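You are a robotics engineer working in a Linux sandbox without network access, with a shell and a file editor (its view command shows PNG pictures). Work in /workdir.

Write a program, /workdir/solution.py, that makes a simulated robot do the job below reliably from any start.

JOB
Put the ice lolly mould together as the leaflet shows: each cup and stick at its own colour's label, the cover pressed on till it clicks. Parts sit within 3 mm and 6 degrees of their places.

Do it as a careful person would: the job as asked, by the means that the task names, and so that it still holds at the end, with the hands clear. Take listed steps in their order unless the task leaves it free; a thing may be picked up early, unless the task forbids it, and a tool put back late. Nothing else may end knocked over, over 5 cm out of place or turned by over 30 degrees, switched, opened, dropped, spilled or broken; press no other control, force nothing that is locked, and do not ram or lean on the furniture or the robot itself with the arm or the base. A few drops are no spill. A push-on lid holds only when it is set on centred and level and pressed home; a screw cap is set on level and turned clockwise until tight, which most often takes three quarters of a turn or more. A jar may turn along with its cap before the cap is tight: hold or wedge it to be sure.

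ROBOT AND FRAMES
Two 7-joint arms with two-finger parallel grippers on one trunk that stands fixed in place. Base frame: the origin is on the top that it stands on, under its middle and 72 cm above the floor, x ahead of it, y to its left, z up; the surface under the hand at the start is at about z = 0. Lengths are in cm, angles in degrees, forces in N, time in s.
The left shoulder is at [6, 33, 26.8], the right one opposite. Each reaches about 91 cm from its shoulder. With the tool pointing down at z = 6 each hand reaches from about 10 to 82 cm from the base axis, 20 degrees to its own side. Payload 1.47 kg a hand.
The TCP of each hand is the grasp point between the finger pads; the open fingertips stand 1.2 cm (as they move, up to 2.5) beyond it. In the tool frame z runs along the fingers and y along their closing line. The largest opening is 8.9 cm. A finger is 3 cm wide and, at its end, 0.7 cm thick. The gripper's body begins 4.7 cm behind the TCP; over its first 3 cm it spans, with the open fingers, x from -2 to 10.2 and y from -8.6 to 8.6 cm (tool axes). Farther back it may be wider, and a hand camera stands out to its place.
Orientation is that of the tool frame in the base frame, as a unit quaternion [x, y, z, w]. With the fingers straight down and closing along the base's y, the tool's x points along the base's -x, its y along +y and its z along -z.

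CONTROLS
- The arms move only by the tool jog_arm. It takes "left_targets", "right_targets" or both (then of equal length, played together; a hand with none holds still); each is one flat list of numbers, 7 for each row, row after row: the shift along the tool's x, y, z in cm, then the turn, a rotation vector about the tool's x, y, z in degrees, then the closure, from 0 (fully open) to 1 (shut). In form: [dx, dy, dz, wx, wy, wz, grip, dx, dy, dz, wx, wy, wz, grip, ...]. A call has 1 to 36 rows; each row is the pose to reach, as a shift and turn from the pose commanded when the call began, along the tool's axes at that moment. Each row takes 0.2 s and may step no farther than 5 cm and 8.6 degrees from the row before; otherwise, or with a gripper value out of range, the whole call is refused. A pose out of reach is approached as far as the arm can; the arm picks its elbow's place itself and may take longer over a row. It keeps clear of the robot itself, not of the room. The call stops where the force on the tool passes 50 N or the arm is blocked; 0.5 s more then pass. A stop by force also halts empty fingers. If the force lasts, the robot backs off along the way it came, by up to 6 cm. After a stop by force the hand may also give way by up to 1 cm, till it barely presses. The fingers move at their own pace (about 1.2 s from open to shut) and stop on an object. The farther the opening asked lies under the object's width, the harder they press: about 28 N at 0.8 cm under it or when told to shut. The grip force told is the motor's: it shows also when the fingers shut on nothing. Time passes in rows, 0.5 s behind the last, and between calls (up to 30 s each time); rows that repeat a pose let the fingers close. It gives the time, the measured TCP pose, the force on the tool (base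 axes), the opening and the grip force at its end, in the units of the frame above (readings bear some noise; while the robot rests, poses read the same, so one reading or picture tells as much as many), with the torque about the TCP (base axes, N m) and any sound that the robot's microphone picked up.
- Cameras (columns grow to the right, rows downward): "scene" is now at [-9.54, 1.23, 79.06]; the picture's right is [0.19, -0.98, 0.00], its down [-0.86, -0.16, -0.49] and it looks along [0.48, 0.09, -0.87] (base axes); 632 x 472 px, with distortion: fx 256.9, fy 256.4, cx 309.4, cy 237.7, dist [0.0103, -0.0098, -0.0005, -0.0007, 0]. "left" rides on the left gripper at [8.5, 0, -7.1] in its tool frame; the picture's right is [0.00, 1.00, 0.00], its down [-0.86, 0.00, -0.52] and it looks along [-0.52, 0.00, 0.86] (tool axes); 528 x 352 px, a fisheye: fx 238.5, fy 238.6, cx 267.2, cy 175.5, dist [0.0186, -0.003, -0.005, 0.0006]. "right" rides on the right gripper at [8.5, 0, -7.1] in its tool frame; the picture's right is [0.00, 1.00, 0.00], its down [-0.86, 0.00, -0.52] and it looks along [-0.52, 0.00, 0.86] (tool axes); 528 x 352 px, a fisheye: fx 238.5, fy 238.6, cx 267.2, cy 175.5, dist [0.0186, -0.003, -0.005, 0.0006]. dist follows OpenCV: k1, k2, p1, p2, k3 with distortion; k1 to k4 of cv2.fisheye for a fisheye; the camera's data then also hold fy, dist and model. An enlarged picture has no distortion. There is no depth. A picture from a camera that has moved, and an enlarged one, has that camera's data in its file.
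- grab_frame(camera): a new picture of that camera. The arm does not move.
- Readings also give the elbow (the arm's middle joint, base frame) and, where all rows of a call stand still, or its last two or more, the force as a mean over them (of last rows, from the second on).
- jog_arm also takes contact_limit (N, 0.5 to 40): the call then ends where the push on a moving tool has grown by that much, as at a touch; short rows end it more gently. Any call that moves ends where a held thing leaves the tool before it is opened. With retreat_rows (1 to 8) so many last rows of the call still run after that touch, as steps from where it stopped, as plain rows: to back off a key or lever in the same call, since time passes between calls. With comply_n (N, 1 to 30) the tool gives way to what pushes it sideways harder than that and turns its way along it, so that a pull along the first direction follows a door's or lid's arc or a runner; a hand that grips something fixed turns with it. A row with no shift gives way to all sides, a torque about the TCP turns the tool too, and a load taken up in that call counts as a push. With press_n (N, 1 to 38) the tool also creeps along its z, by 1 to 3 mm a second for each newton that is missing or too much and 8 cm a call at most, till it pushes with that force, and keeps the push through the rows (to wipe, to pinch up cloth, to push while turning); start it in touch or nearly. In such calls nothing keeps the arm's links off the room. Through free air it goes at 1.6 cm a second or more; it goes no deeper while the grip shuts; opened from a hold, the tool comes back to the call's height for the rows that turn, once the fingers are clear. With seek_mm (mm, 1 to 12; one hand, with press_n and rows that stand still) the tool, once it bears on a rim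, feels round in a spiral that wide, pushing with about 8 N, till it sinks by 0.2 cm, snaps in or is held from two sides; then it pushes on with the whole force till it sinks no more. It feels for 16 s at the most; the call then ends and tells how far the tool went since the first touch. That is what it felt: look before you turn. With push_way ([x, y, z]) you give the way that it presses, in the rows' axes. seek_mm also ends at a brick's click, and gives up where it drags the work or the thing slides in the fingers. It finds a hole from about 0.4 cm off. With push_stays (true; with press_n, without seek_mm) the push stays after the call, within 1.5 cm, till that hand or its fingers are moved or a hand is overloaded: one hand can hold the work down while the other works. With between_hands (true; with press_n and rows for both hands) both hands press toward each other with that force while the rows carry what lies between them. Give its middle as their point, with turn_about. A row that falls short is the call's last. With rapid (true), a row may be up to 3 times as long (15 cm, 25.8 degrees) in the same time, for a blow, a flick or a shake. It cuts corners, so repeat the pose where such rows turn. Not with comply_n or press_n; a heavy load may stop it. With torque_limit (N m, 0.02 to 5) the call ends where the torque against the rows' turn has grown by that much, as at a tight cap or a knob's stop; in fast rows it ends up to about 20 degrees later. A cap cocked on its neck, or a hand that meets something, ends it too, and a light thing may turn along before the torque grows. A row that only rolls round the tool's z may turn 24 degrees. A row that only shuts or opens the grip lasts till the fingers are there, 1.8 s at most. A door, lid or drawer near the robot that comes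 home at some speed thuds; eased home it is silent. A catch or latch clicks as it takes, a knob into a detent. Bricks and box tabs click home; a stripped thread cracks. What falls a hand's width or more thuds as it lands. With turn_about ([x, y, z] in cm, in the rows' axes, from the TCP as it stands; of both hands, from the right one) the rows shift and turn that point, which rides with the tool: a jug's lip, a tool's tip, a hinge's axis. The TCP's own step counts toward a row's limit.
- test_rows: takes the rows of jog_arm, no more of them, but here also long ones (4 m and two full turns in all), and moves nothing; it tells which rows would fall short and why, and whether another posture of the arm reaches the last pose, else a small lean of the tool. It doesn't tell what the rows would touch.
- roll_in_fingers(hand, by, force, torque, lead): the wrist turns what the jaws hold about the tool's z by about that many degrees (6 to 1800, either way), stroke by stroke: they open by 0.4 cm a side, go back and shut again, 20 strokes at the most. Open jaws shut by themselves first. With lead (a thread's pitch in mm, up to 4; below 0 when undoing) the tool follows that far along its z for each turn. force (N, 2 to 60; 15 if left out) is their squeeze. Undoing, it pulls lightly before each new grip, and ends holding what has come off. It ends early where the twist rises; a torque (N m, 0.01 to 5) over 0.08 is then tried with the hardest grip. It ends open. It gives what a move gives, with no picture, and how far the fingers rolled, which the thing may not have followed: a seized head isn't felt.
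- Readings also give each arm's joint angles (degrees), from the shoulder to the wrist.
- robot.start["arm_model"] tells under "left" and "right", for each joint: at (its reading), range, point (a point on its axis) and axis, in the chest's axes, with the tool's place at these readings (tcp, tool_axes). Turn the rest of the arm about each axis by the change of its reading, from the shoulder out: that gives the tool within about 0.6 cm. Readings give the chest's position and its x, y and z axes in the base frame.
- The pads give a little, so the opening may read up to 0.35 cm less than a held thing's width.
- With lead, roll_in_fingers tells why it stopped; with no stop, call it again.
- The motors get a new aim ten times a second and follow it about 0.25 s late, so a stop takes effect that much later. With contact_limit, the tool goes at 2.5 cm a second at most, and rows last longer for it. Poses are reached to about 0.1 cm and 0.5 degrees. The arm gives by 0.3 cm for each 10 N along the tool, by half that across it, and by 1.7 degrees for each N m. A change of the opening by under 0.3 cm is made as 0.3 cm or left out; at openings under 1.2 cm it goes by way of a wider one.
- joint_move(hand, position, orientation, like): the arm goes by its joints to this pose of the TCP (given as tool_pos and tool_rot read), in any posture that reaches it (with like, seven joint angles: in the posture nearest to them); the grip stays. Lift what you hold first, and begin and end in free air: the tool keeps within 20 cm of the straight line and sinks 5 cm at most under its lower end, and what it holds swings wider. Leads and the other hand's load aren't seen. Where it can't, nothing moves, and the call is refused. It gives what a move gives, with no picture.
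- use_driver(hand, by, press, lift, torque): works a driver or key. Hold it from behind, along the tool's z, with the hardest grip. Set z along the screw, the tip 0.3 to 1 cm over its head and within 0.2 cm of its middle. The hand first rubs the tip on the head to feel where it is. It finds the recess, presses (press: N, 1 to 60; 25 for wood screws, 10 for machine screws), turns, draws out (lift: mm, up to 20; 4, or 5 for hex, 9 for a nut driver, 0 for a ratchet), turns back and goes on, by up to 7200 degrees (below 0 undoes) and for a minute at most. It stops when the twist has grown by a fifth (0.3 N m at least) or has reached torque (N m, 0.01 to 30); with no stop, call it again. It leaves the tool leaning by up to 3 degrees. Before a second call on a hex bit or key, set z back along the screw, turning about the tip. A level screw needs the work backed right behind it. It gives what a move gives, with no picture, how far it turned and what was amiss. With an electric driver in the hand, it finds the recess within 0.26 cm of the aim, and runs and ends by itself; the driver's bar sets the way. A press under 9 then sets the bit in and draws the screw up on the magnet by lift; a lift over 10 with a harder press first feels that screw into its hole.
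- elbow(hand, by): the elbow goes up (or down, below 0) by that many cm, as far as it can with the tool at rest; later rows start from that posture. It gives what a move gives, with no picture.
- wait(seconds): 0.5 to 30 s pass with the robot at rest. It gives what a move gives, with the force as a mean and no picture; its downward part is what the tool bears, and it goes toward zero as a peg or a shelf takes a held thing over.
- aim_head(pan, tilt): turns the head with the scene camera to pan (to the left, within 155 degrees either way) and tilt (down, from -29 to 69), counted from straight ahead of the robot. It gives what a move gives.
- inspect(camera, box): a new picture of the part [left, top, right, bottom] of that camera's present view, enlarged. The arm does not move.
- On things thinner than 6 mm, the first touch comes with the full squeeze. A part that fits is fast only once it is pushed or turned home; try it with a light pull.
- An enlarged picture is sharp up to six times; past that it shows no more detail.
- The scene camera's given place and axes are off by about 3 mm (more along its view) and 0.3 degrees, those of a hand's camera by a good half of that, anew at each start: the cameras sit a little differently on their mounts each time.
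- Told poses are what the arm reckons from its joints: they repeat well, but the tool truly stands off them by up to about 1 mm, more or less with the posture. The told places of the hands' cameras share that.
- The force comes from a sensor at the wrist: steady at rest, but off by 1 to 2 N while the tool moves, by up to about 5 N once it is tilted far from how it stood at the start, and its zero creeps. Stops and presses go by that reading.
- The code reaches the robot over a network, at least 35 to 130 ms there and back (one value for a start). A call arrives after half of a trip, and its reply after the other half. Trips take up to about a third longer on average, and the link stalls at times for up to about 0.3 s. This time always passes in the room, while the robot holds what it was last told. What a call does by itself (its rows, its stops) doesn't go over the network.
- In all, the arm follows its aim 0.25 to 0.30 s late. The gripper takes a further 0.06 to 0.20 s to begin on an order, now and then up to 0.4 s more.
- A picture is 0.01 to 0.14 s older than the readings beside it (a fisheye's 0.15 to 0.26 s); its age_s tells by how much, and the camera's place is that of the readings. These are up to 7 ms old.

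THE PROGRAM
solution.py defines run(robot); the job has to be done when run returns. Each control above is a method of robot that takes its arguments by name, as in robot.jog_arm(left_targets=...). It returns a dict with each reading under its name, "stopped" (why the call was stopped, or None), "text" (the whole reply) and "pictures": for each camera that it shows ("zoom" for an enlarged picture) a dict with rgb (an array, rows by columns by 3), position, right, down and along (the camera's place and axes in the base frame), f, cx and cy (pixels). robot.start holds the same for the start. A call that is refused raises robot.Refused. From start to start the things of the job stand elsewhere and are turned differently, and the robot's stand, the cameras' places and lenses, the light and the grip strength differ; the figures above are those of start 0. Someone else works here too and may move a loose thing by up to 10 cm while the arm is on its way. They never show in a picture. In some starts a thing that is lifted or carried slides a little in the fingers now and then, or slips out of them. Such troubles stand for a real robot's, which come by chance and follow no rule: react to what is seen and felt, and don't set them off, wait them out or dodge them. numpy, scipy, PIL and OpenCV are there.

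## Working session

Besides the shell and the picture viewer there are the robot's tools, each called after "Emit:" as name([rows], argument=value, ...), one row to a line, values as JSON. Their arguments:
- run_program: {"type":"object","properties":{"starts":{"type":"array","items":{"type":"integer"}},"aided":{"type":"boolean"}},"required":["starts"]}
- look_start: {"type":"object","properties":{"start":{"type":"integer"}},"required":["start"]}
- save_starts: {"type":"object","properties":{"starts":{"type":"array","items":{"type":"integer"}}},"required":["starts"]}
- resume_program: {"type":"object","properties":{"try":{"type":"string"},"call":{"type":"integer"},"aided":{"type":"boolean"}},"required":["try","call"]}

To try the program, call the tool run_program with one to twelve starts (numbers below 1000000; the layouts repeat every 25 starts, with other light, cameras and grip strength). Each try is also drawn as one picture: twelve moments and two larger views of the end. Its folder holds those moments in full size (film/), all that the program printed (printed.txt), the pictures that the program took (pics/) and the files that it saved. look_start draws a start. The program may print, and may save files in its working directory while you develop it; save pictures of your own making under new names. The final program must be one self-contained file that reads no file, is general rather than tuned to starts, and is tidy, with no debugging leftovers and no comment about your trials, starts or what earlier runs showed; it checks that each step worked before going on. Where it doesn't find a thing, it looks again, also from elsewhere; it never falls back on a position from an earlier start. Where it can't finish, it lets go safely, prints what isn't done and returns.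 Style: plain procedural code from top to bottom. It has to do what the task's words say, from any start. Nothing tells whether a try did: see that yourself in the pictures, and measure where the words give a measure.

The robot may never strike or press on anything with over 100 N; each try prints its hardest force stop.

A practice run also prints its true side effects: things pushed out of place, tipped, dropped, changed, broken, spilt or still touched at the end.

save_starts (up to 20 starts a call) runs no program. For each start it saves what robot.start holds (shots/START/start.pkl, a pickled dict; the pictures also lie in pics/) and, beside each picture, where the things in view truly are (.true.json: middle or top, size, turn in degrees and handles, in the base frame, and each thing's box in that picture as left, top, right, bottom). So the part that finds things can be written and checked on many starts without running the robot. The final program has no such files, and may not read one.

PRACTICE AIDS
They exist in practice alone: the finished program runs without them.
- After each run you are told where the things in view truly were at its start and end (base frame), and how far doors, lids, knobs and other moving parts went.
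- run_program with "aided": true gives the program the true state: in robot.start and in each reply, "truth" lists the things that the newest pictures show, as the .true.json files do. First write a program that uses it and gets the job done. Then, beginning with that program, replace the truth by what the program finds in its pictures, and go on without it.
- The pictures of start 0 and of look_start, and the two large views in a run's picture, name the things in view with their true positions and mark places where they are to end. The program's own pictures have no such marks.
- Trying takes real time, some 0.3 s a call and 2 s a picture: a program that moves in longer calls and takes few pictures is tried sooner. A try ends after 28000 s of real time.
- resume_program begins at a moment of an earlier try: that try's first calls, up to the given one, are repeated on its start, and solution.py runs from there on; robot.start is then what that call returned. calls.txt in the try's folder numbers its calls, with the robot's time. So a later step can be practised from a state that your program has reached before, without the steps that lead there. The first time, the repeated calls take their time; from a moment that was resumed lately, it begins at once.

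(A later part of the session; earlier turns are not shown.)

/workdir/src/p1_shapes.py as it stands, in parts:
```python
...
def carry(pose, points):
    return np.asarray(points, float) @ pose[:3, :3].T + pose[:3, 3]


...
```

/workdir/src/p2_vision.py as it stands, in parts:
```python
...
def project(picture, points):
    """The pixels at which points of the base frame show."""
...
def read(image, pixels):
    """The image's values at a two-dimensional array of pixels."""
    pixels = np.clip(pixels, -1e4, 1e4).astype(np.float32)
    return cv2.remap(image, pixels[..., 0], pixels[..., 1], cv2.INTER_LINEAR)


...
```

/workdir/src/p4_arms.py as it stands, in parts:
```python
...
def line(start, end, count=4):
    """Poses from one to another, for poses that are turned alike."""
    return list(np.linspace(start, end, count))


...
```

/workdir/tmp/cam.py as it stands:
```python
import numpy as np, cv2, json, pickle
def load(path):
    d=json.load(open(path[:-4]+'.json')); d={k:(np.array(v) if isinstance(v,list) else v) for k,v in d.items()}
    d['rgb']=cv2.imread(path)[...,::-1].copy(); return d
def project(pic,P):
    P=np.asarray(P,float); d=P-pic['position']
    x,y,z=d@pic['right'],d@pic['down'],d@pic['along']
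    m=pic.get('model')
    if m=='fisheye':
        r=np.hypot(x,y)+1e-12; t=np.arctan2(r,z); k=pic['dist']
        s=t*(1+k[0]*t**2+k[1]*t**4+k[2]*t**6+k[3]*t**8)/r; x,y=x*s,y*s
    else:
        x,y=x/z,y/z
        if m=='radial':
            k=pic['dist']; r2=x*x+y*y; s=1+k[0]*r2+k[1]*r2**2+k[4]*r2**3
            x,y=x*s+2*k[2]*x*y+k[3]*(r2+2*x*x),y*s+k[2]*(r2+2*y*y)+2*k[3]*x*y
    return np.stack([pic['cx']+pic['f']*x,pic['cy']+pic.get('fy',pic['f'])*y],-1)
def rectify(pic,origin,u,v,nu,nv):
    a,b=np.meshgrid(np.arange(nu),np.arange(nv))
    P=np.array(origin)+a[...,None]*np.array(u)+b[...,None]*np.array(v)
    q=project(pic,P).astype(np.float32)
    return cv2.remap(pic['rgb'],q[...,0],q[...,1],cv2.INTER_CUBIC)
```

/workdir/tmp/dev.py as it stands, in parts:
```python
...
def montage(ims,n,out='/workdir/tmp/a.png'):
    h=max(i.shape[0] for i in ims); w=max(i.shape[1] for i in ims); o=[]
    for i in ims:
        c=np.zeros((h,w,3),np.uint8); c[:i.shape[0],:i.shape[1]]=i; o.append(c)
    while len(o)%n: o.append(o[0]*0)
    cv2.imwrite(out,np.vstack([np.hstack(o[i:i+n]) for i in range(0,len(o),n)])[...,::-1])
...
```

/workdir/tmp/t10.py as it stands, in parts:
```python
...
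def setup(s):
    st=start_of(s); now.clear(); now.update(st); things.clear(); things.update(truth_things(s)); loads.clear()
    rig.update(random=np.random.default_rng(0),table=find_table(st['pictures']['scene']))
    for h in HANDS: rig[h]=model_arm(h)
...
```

```bash
cd /workdir; cat src/p4_arms.py; cat tmp/dev.py; cat tmp/t10.py
```

```text
# ---------------------------------------------------------------- what is known

HANDS = ('left', 'right')
rig = {}      # the robot, the model of each arm, the table and the closure last asked of each hand
now = {}      # the newest readings
things = {}   # the pose of each thing that has been found and is not held, by name
places = {}   # where each part belongs, in the rack's frame
mounted = []  # the parts that have been put there
loads = {}    # for a hand that holds a part: the part's name and its pose in the tool frame


class Setback(Exception):
    """A step has not worked."""


def kind_of(name):
    return name.split()[-1]


def colour_of(name):
    return name.split()[0] if ' ' in name else None


def other(hand):
    return HANDS[hand == 'left']


def tool(hand):
    pose = shift(*now[hand + '_tool_pos'])
    pose[:3, :3] = Rotation.from_quat(now[hand + '_tool_rot']).as_matrix()
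    return pose


def joints(hand):
    return np.array(now[hand + '_joint angles'], float)


def width(hand):
    return now[hand + '_grip_width']


# ---------------------------------------------------------------- the arms and the room they need

# The right arm as rods (link, from, to, radius), measured from the shoulder with the joints at FOLDED.
# The left arm is its mirror image.
FOLDED = np.array([0, 0, 0, 180, 0, 0, 0.0])
RODS = ((0, (0, -1.5, 0), (0, 5, 0), 5.0), (1, (0, 8.5, 0), (0, 8.5, 9), 5.0), (1, (0, 8.5, 9), (0, 0, 15), 5.0),
        (2, (0, 0, 15), (0, 0, 23), 4.7), (2, (5.2, 2, 29.3), (5.2, -7.5, 29.3), 4.6),
        (3, (5.2, -8, 29.3), (13, -8, 19), 4.5), (3, (13, -8, 19), (13, 2, 17), 4.5),
        (4, (13, 0, 17), (13, 0, 7), 4.5), (4, (13, -4.5, 4), (13, -4.5, -5), 3.9),
        (5, (13, 1.5, -5), (20.6, 0, -3.5), 4.1), (5, (20.6, 0, -3.5), (20.6, 0, -13), 4.1))
MAST = (((0, 0, 1), (0, 0, 3), 6.5), ((-9, 0, 9), (5.5, 0, 9), 3.6), ((-1, 0, 11), (-16, 0, 72), 3.8),
        ((-16, 0, 76), (-11, 0, 80), 8.0))
ARM_ROOM, HAND_ROOM, WAY_ROOM = 1.5, 0.5, 1.2


def beads(start, end, radius):
    """A rod as a row of spheres: x, y, z and radius."""
    count = 2 + int(np.linalg.norm(np.subtract(end, start)) / radius)
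    return np.linspace([*start, radius], [*end, radius], count)


def hand_spheres(opening):
    tip, gap = tip_reach(opening), opening / 2
    finger = [(x, gap + 0.35, tip - back, 0.35) for x in (-1.25, 0, 1.25) for back in (0.35, 1.5, 2.7, 3.85)]
    finger += [(0, gap + 0.8, tip - 1.5, 0.65), (0, gap + 0.8, tip - 2.7, 0.65), (0, gap + 1.3, tip - 4.4, 1.4)]
    side = [(0, gap + 2.8, tip - 6.3, 1.5), (0, gap / 2 + 3.6, -6.8, 1.7), (0, 1.7, -6.8, 2.6), (0, 1.3, -10, 3.2)]
    middle = [(0, 0, -13, 4.0), (-3.8, 0, -9.8, 2.4), (9.5, 0, -8, 2.4), (6, 0, -10.5, 1.5)]
    half = np.vstack([finger, np.add(side, [0, 0, 0, HAND_ROOM])])
    return np.vstack([half, half * [1, -1, 1, 1], np.add(middle, [0, 0, 0, HAND_ROOM])])


def links(arm, angles):
    """For each row of joint angles, the poses of the seven links and of the tool."""
    pose, poses = np.eye(4), []
    for j in range(7):
        step = np.tile(np.eye(4), (len(angles), 1, 1))
        turns = np.outer(angles[:, j] - arm['at'][j], arm['axis'][j])
        step[:, :3, :3] = Rotation.from_rotvec(turns, degrees=True).as_matrix()
        step[:, :3, 3] = arm['point'][j] - step[:, :3, :3] @ arm['point'][j]
        pose = pose @ step
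        poses.append(pose)
    return np.stack(poses + [pose @ arm['tool']], 1)


def model_arm(hand):
    model, chest = now['arm_model'][hand], shift(*now['chest position'])
    chest[:3, :3] = np.transpose(now['chest axes'])
    axes = np.array(model['axis']) @ chest[:3, :3].T
    arm = {'at': np.array(model['at']), 'range': np.array(model['range']), 'point': carry(chest, model['point']),
           'axis': axes / np.linalg.norm(axes, axis=1, keepdims=True), 'tool': tool(hand),
           'side': np.sign(axes[0, 2]), 'link': [], 'spheres': []}
    folded = inverse(links(arm, FOLDED[None])[0]) @ shift(*arm['point'][0])
    for link, start, end, radius in RODS:
        for sphere in beads(start, end, radius + ARM_ROOM):
            arm['link'].append(link)
            arm['spheres'].append([*carry(folded[link], sphere[:3] * [1, arm['side'], 1]), sphere[3]])
    return arm


def spheres(hand, angles, opening, load=None):
    """For each row of joint angles, the centres of spheres that fill the arm and its load; their radii and links."""
    arm, local = rig[hand], [hand_spheres(opening)]
    for centre, half in SHAPES[kind_of(load[0])]['blocks'] if load else ():
        corners = list(itertools.product(*[np.linspace(-h, h, 2 + int(h / 1.5)) for h in half]))
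        local.append(np.column_stack([carry(load[1] @ centre, corners), np.zeros(len(corners))]))
    local = np.vstack([arm['spheres']] + local)
    link = np.array(arm['link'] + [7] * (len(local) - len(arm['link'])))
    poses = links(arm, angles)[:, link]
    return np.einsum('nsij,sj->nsi', poses[..., :3, :3], local[:, :3]) + poses[..., :3, 3], local[:, 3], link


def clearance(hand, angles, opening, load=None, ignore=()):
    """For each row of joint angles, the room that is left round the arm, and round the hand with its load."""
    centres, radii, link = spheres(hand, angles, opening, load)
    walls = carry(inverse(rig['table']), centres)
    gaps = np.minimum(centres[..., 2], np.minimum(-walls[..., 0], walls[..., 1]))
    low = centres[..., 2] - radii < 33
    for name, pose in things.items():
        for centre, half in SHAPES[kind_of(name)]['blocks'] if name not in ignore else ():
            beyond = np.abs(carry(inverse(pose @ centre), centres[low])) - half
            gap = np.linalg.norm(np.maximum(beyond, 0), axis=1) + np.minimum(beyond.max(1), 0)
            gaps[low] = np.minimum(gaps[low], gap)
    fixed = [beads(*carry(turn(z=now['head pan, tilt'][0]), rod[:2]), rod[2]) for rod in MAST]
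    fixed += [beads(rig[side]['point'][0] * [1, 1, 0], rig[side]['point'][0], 6.0) for side in HANDS]
    if other(hand) not in ignore:
        mate = spheres(other(hand), joints(other(hand))[None], width(other(hand)), loads.get(other(hand)))
        fixed.append(np.column_stack([mate[0][0], mate[1]]))
    fixed, outer = np.vstack(fixed), link >= 3
    between = cdist(centres[:, outer].reshape(-1, 3), fixed[:, :3]) - fixed[:, 3]
    gaps[:, outer] = np.minimum(gaps[:, outer], between.min(1).reshape(len(angles), -1))
    upper, lower = link <= 2, link >= 5
    between = np.linalg.norm(centres[:, lower, None] - centres[:, None, upper], axis=-1) - radii[upper] + ARM_ROOM
    gaps[:, lower] = np.minimum(gaps[:, lower], between.min(2))
    gaps -= radii
    return gaps[:, link < 7].min(1), gaps[:, link == 7].min(1)


def solve(arm, angles, goals, rounds):
    """Leads each row of joint angles to its goal for the tool; also tells which got there within their ranges."""
    for _ in range(rounds):
        poses = links(arm, angles)
        tips = poses[:, 7, :3, 3]
        twist = Rotation.from_matrix(goals[:, :3, :3] @ poses[:, 7, :3, :3].transpose(0, 2, 1)).as_rotvec()
        error = np.hstack([(goals[:, :3, 3] - tips) / 30, twist])
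        axes = np.einsum('njab,jb->nja', poses[:, :7, :3, :3], arm['axis'])
        points = np.einsum('njab,jb->nja', poses[:, :7, :3, :3], arm['point']) + poses[:, :7, :3, 3]
        rates = np.concatenate([np.cross(axes, tips[:, None] - points) / 30, axes], 2)
        step = (rates @ np.linalg.solve(rates.transpose(0, 2, 1) @ rates + 1e-3 * np.eye(6), error[..., None]))[..., 0]
        angles = angles + np.degrees(step / np.maximum(1, np.abs(step).max(1, keepdims=True) / 0.5))
        angles[:, 6] = (angles[:, 6] + 180) % 360 - 180
    margin = np.array([8, 4, 8, 2, 8, 6, 10])
    inside = ((angles > arm['range'][:, 0] + margin) & (angles < arm['range'][:, 1] - margin)).all(1)
    return angles, inside & (angles[:, 3] > 38) & (np.abs(error).max(1) < 1e-3)


def rate_ways(hand, ways, opening, load=None, ignore=(), tries=24):
    """Finds a posture for each way, which is a row of tool poses to be passed in straight lines.

    Gives the cost of each way (infinite where it is blocked or out of reach) and the joint angles at its first pose.
    """
    arm, ways, random = rig[hand], np.array(ways), rig['random']
    goals = np.repeat(ways, tries, 0)
    wrists = goals[:, 0, :3, 3] - 20 * goals[:, 0, :3, 2] - arm['point'][0]
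    seeds = np.tile([0, -10, 0, 120, 0, 70, 0.0], (len(goals), 1))
    wild = np.tile(np.linspace(0, 1.6, tries), len(ways))[:, None]
    swivel = 45 * wild * random.normal(size=(len(goals), 1))
    seeds += swivel * [1, 0, -1, 0, 0, 0, 0] + wild * random.normal(size=seeds.shape) * [15, 25, 15, 15, 50, 20, 90]
    seeds[:, 0] += arm['side'] * heading(wrists.T)
    seeds[1::tries] = joints(hand)
    first, good = solve(arm, seeds, goals[:, 0], 25)
    costs = np.abs(first - joints(hand)) @ [2, 2, 2, 1, 1, 1, 0.5] / 100 + np.abs(first) @ [0, 0, 1, 0, 2, 0, 0] / 100
    rows, angles, room = np.flatnonzero(good), first[good], np.full(len(goals), 4.0)
    for k in range(ways.shape[1]):
        if len(rows):
            before, (angles, good) = angles, solve(arm, angles, goals[rows, k], 6)
            arm_room, hand_room = clearance(hand, angles, opening, load, ignore)
            room[rows] = np.minimum(room[rows], np.minimum(arm_room, 2 * hand_room + 1))
            good &= (np.abs(angles - before).max(1) < 45) & (arm_room > 0) & (hand_room > 0.1)
            rows, angles = rows[good], angles[good]
    costs = np.where(np.isin(np.arange(len(goals)), rows), costs + 4 - room, np.inf).reshape(len(ways), tries)
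    return costs.min(1), first[costs.argmin(1) + tries * np.arange(len(ways))]


def line(start, end, count=4):
    """Poses from one to another, for poses that are turned alike."""
    return list(np.linspace(start, end, count))


def route(hand, goal):
    """Postures between which the joints can move in straight lines, from the present one to `goal`."""
    arm, random, ends = rig[hand], rig['random'], np.array([joints(hand), goal])
    end_room = np.minimum(*clearance(hand, ends, width(hand), loads.get(hand)))

    def free_part(a, b):
        angles = np.linspace(a, b, 2 + int(np.abs(b - a) @ [1, 1, 0.7, 0.7, 0.4, 0.4, 0.2] / 2.5))
        needed = np.minimum((end_room - 0.1 + 0.03 * cdist(angles, ends)).min(1), WAY_ROOM)
        for k in range(0, len(angles), 25):
            free = np.minimum(*clearance(hand, angles[k:k + 25], width(hand), loads.get(hand))) >= needed[k:k + 25]
            if not free.all():
                return angles[max(k + np.argmin(free) - 3, 0)], False
        return b, True

    trees = [[end] for end in ends[:, None]]
    for attempt in range(150):
        aim = ends.mean(0)
        if attempt:
            aim = ends[0] + random.uniform() * (ends[1] - ends[0]) + [0, -8, 0, -12, 0, 0, 0]
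            aim = np.clip(aim + min(3 * attempt, 50) * random.normal(size=7), *(arm['range'] + [10, -10]).T)
        arrived = []
        for tree in trees:
            branch = min(tree, key=lambda branch: np.linalg.norm(branch[-1] - aim))
            tip, there = free_part(branch[-1], aim)
            tree.append(np.vstack([branch, tip]))
            arrived.append(there)
        if all(arrived):
            rest, stops = list(trees[0][-1][1:]) + list(trees[1][-1][-2::-1]), [ends[0]]
            while rest:
                k = next((k for k in range(len(rest) - 1, 0, -1) if free_part(stops[-1], rest[k])[1]), 0)
                stops, rest = stops + [rest[k]], rest[k + 1:]
            return stops
    raise Setback(f'the {hand} arm finds no free way')


# ---------------------------------------------------------------- moving


def call(control, **arguments):
    try:
        reply = getattr(rig['robot'], control)(**arguments)
    except rig['robot'].Refused as refusal:
        raise Setback(f'{control} was refused: {refusal}') from None
    now.update(reply)
    return reply


def check_loads():
    for hand, (name, pose) in list(loads.items()):
        if width(hand) < rig[hand]['holding'] - 0.45:
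            del loads[hand]
            raise Setback(f'the {name} has slipped out of the fingers')


def travel(hand, goal):
    stops = route(hand, goal)
    for start, end in zip(stops, stops[1:]):
        count = 1 + int((np.abs(end - start) / [45, 45, 45, 45, 70, 70, 180]).max())
        for angles in np.linspace(start, end, count + 1)[1:]:
            pose = links(rig[hand], angles[None])[0, 7]
            reply = call('joint_move', hand=hand, position=pose[:3, 3].tolist(), like=angles.tolist(),
                         orientation=Rotation.from_matrix(pose[:3, :3]).as_quat().tolist())
            check_loads()
            if reply['stopped'] or apart(tool(hand), pose)[0] > 1:
                raise Setback(f'the {hand} arm was stopped on its way: {reply["stopped"]}')


def slide(hand, goal, pace=2.0, **limits):
    """Moves the tool in a straight line, by `pace` for each row."""
    step = inverse(tool(hand)) @ goal
    move = np.r_[step[:3, 3], turn_of(step)]
    count = min(1 + int(max(np.linalg.norm(move[:3]) / pace, np.linalg.norm(move[3:]) / 5)), 36)
    rows = [[*move * (k + 1) / count, rig[hand]['closure']] for k in range(count)]
    reply = call('jog_arm', **{hand + '_targets': np.ravel(rows).tolist()}, **limits)
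    check_loads()
    return reply


def set_opening(hand, opening):
    rig[hand]['closure'] = float(np.clip(1 - opening / OPEN, 0, 1))
    call('jog_arm', **{hand + '_targets': [0, 0, 0, 0, 0, 0, rig[hand]['closure']] * 2})


def park(hand):
    """Raises an arm over its own foot, where it hides nothing and is out of the other's way."""
    if tool(hand)[2, 3] > 55:
        return
    options = np.array([[swing, lean, 0, 50 + lean, 0, 130, roll] for swing in range(-150, 151, 15)
                        for lean in (-10, 0) for roll in (np.clip(joints(hand)[6], -150, 150), 0)], float)
    room = np.minimum(*clearance(hand, options, width(hand), loads.get(hand)))
    tips = links(rig[hand], options)[:, 7, :2, 3]
    distance = np.linalg.norm(tips - things['rack'][:2, 3], axis=1) if 'rack' in things else 0
    costs = np.abs(options - joints(hand)).sum(1) / 40 - 3 * np.minimum(room, 3) - np.minimum(distance, 45) / 3
    travel(hand, options[np.argmin(costs)])
import sys,json,pickle,glob,time,os
sys.path.insert(0,'/workdir/tmp')
for f in sorted(glob.glob('/workdir/src/p[0-9]*.py')): exec(compile(open(f).read(),f,'exec'))
from cam import load, rectify
def truth_things(s):
    T={}
    for c in ['scene','left','right']:
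        for t in json.load(open(f'/workdir/shots/{s}/pics/000_{c}.true.json'))['things']: T[t['name']]=t
    return true_poses(T.values())
def true_poses(things):
    out={}
    for t in things:
        w=t['name'].split(); kind=w[-1]; name=(w[0]+' '+kind) if kind in('cup','stick') else kind
        out[name]=shift(*t['centre'])@turn(z=t['yaw'])@turn(y=-t['tilt'])@shift(z=-t['size'][2]/2)
        if t['tilt']==0: out[name][2,3]=t['foot_top_z'][0]
    return out
def start_of(s): return pickle.load(open(f'/workdir/shots/{s}/start.pkl','rb'))
def draw_hulls(im,pic,shape,pose,col=(0,255,255),k=1):
    for s in shape['solids']:
        px=(project(pic,carry(pose,s['points']))+.5)*k-.5
        cv2.polylines(im,[np.round(cv2.convexHull(px.astype(np.float32))*16).astype(np.int32)],True,col,1,cv2.LINE_AA,4)
    for l in shape['loops']:
        cv2.polylines(im,[np.round(((project(pic,carry(pose,l))+.5)*k-.5)*16).astype(np.int32)],True,col,1,cv2.LINE_AA,4)
def montage(ims,n,out='/workdir/tmp/a.png'):
    h=max(i.shape[0] for i in ims); w=max(i.shape[1] for i in ims); o=[]
    for i in ims:
        c=np.zeros((h,w,3),np.uint8); c[:i.shape[0],:i.shape[1]]=i; o.append(c)
    while len(o)%n: o.append(o[0]*0)
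    cv2.imwrite(out,np.vstack([np.hstack(o[i:i+n]) for i in range(0,len(o),n)])[...,::-1])
def show_fit(pic,shape,pose,colour=None,others=(),k=1):
    im=cv2.resize(pic['rgb'],None,fx=k,fy=k,interpolation=cv2.INTER_CUBIC)
    pts,out=edge_points(pic,shape,pose,others)
    if len(pts)==0: return im
    px=project(pic,carry(pose,pts)); n=project(pic,carry(pose,pts+.01*out))-px; n/=np.linalg.norm(n,axis=1,keepdims=True)
    off,cl=edge_offsets(pic,px,n,3,colour)
    for p,o,c,nn in zip(px,off,cl,n):
        col=(0,255,255) if abs(o)<1.5 and c>.3 else (255,0,0) if c>.3 else (0,0,255)
        cv2.circle(im,tuple(np.round(((p+.5)*k-.5)*16).astype(int)),16,col,-1,cv2.LINE_AA,4)
    return im
def tool_of(pic):
    R=np.stack([pic['right'],pic['down'],pic['along']],1); C=np.array([[0,1,0],[-.8557,0,-.5175],[-.5175,0,.8557]]).T
    T=np.eye(4); T[:3,:3]=R@C.T; T[:3,3]=pic['position']-T[:3,:3]@[8.5,0,-7.1]; return T
def desc(p): return f'{np.round(p[:3,3],2)} yaw {heading(p[:3,0]):.2f} tilt {slope(p[:3,2]):.2f}'
exec(open('/workdir/tmp/dev.py').read())
np.set_printoptions(precision=1,suppress=True,linewidth=200)
def setup(s):
    st=start_of(s); now.clear(); now.update(st); things.clear(); things.update(truth_things(s)); loads.clear()
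    rig.update(random=np.random.default_rng(0),table=find_table(st['pictures']['scene']))
    for h in HANDS: rig[h]=model_arm(h)
def fake_travel(hand,goal):
    t0=time.time(); r=route(hand,goal); p=links(rig[hand],goal[None])[0,7]
    print('   ',hand,'route',len(r)-1,'to',goal,p[:3,3],'room',np.ravel(clearance(hand,goal[None],8.9)),round(time.time()-t0,2))
    now[hand+'_joint angles']=list(goal); now[hand+'_tool_pos']=list(p[:3,3]); now[hand+'_tool_rot']=Rotation.from_matrix(p[:3,:3]).as_quat()
if __name__=='__main__':
    travel=fake_travel
    for s in range(25):
        setup(s); print(s,rig['table'][:2,3],[(np.ravel(clearance(h,joints(h)[None],8.9))) for h in HANDS],joints('right'))
        for h in HANDS[::-1]: park(h)
```

View /workdir/start0/pics/000_scene.png

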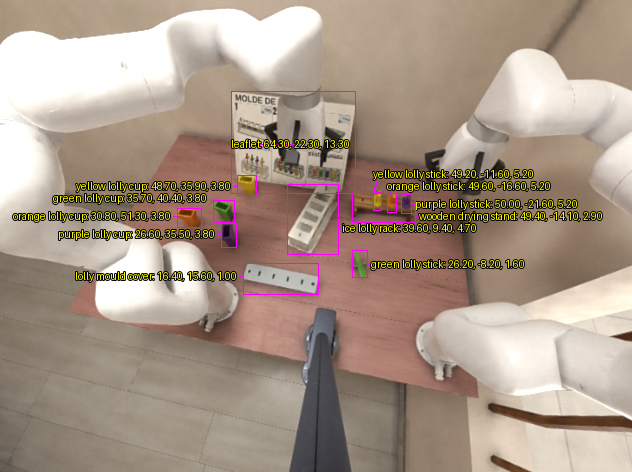

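```bash
cd /workdir; python tmp/t10.py 2>&1 | grep -v route | cut -c1-200; ls runs runs/*; cat tmp/m.py
```

```text
0 [ 75.5 -43.5] [array([18.7, 18.3]), array([-6.4,  9.7])] [  19.4  -26.9   -4.1  130.5   -2.    76.2 -163.9]
1 [ 74. -48.] [array([18.8, 20.5]), array([-4.3,  8.7])] [  43.5  -17.9  -35.   125.4  -10.8   69.8 -166.5]
2 [ 75. -53.] [array([15.1, 16. ]), array([-6. , 18.5])] [  59.4  -40.6  -22.8  124.6  -14.6   93.7 -139. ]
3 [ 73. -43.] [array([18.8, 21. ]), array([-9.1,  8.3])] [  28.9  -28.5  -12.   124.8   -5.7   83.2 -160.9]
4 [ 74.5 -43.5] [array([18. , 14.4]), array([-8.1, 14.4])] [  38.2  -26.9   -6.8  120.8   -3.1   86.  -147.5]
5 [ 73.5 -43. ] [array([17.1, 17.5]), array([-9.7,  6.7])] [  26.9  -31.9  -12.7  133.8   -6.8   77.6 -162.4]
6 [ 10.8 -69.7] [array([16.8,  7.5]), array([5.5, 4.1])] [-55.1 -61.1  19.6 140.8  17.4  98.4 137.3]
7 [ 74.  -43.5] [array([18.8, 19.3]), array([-6.3, 13.1])] [  27.5  -21.3   -7.5  127.4   -2.9   73.8 -158.8]
8 [ 74.5 -42.5] [array([15.3, 10.9]), array([-8.4, 10.9])] [  39.7  -24.6   -6.8  117.6   -3.    86.9 -146.4]
9 [ 74.5 -62.5] [array([16.1, 16.2]), array([9.5, 5.8])] [-66.  -20.4  39.2 125.5  13.5  71.2 146.9]
10 [ 75. -44.] [array([15.6,  9.5]), array([-6.9,  9.5])] [  39.9  -24.6   -7.   122.2   -2.9   82.3 -146.1]
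11 [ 74.  -42.5] [array([18.4, 14.9]), array([-10.2,  13.2])] [  32.1  -33.5   -4.9  127.4   -2.7   86.  -151.8]
12 [ 74. -53.] [array([17.9, 15.3]), array([-6.3, 14.4])] [  51.4  -40.6  -28.1  123.1  -17.9   93.8 -151.9]
13 [ 74.  -62.5] [array([18.8, 13.2]), array([10. ,  6.4])] [-54.6 -34.2  19.  122.2  10.5  90.6 141.4]
14 [ 74.5 -72. ] [array([17.7, 16. ]), array([17.7, 16.2])] [-64.4 -26.6  34.  121.5  14.7  81.4 144.4]
15 [ 74. -43.] [array([18.2, 11.9]), array([-8.4, 11.9])] [  38.4  -26.4   -6.5  123.7   -3.1   82.6 -147. ]
16 [ 74.  -48.5] [array([18.8, 18.3]), array([-7. , 13.1])] [  41.5  -32.4  -23.   132.7  -12.4   77.9 -155.6]
17 [ 75.  -53.5] [array([16.6, 12. ]), array([5.5, 2.6])] [-64.9 -19.5  45.9 119.8  14.4  74.5 155.5]
18 [ 68.5 -47.5] [array([17. , 10.5]), array([-5.3, 10.5])] [  41.   -29.2   -9.5  124.7   -4.7   84.2 -146.8]
19 [ 74.5 -64. ] [array([18.8, 15.8]), array([7.1, 3.5])] [-64.  -23.9  27.6 119.2  10.9  82.3 140.1]
20 [ 74.  -62.5] [array([17.5, 18.5]), array([3.8, 0.2])] [-54.4 -24.3  16.6 124.3   6.9  79.2 139.5]
21 [ 75.  -43.5] [array([18.8, 16.1]), array([-5.1, 16.1])] [  32.1  -16.1   -8.7  124.    -2.5   72.  -155.5]
22 [ 75. -63.] [array([18.8, 17.5]), array([13.1,  9.4])] [-51.3 -35.9  19.5 123.1  11.3  91.2 145. ]
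23 [ 74. -43.] [array([17.7, 15. ]), array([-9.9, 12.9])] [  31.5  -34.3   -4.9  124.    -2.9   90.1 -152.5]
24 [ 74.5 -53.5] [array([11.5, 12.4]), array([9.2, 7.5])] [-91.9 -64.9  55.1 129.6  48.5  97.3 127.6]
runs:
002_start1
004_start0
005_start0
006_start0
006_start6
007_start1
008_start1
009_start1

runs/002_start1:
pics

runs/004_start0:
calls.txt
film
film.png
pics
printed.txt
solution.py

runs/005_start0:
calls.txt
film
film.png
pics
printed.txt
solution.py

runs/006_start0:
calls.txt
film
film.png
pics
printed.txt
solution.py

runs/006_start6:
calls.txt
film
film.png
pics
printed.txt
solution.py

runs/007_start1:
calls.txt
film
film.png
pics
printed.txt
solution.py

runs/008_start1:
calls.txt
film
film.png
pics
printed.txt
solution.py

runs/009_start1:
calls.txt
film
film.png
pics
printed.txt
solution.py
import sys,cv2,numpy as np
out=sys.argv[1]; n=int(sys.argv[2]); fs=sys.argv[3:]
ims=[cv2.imread(f) for f in fs]
h=max(i.shape[0] for i in ims); w=max(i.shape[1] for i in ims)
o=[]
for f,i in zip(fs,ims):
    c=np.zeros((h,w,3),np.uint8); c[:i.shape[0],:i.shape[1]]=i
    cv2.putText(c,f.split('/')[-1][:-4],(3,14),0,0.5,(255,255,0),1); o.append(c)
while len(o)%n: o.append(o[0]*0)
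cv2.imwrite(out,np.vstack([np.hstack(o[i:i+n]) for i in range(0,len(o),n)]))
```

```bash
cd /workdir; cat > tmp/t11.py <<'E'
exec(open('/workdir/tmp/t10.py').read().split("if __name__")[0])
ims=[]
for s in [3,2,9,6]:
    setup(s); pic=now['pictures']['scene']; im=cv2.resize(pic['rgb'],None,fx=1.4,fy=1.4,interpolation=cv2.INTER_CUBIC)
    T=rig['table']
    def ln(a,b,c):
        p=(project(pic,carry(T,np.linspace(a,b,30)))+.5)*1.4
        cv2.polylines(im,[np.round(p).astype(np.int32)],False,c,1,cv2.LINE_AA)
    for y,c in ((0,(0,255,255)),(-10,(255,0,0)),(-20,(0,0,255))):
        ln([0,y,-72],[-110,y,-72],c)
        ln([0,y,0],[-100,y,0],c)
    for x in (0,-40,-60,-80): ln([x,0,-72],[x,0,60],(0,255,0))
    ims.append(im)
montage(ims,2)
E
python tmp/t11.py
```

```text
(no output)
```

View /workdir/tmp/a.png

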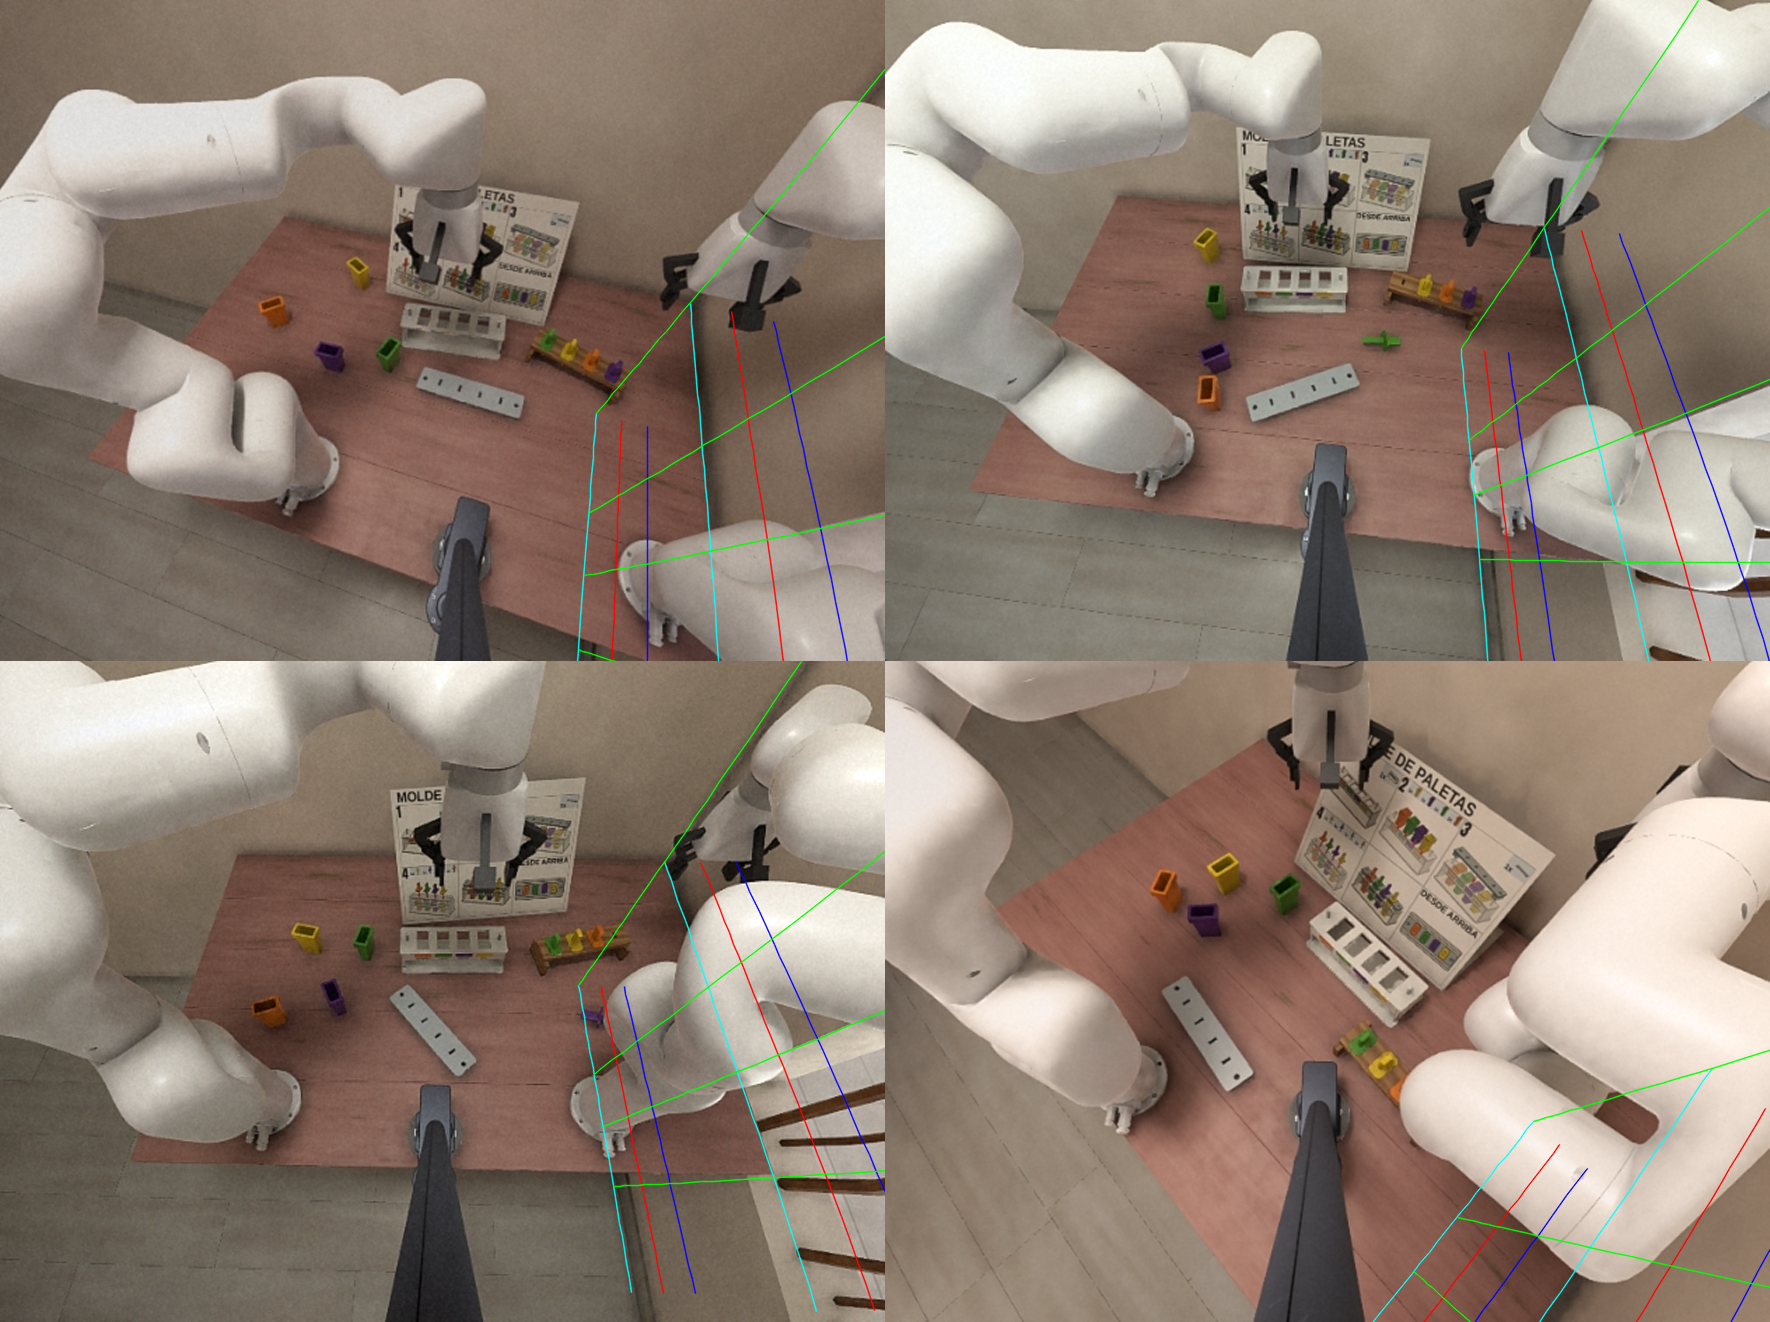

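```bash
cd /workdir; cat > tmp/t12.py <<'E'
exec(open('/workdir/tmp/t10.py').read().split("if __name__")[0])
# rectify scene onto the vertical plane y=Y (table frame) for several starts
ims=[]
for Y in (-4,-10,-16,-22):
  for s in [0,21,9,14,22]:
    setup(s); pic=now['pictures']['scene']; T=rig['table']
    xs=np.arange(-30,-110,-0.25); zs=np.arange(50,-40,-0.25)
    P=np.stack(np.broadcast_arrays(xs[None],Y,zs[:,None]),-1).astype(float)
    im=read(pic['rgb'],project(pic,carry(T,P))).copy()
    for x in range(-40,-110,-10): cv2.line(im,(int((-30-x)*4),0),(int((-30-x)*4),8),(0,255,0))
    for z in range(-30,50,10): cv2.line(im,(0,int((50-z)*4)),(319 if z==0 else 8,int((50-z)*4)),(0,255,0))
    ims.append(im)
montage(ims,5)
E
python tmp/t12.py; grep -i -B3 -A3 twig runs/*/printed.txt | cut -c1-400 | head -30
```

```text
(no output)
```

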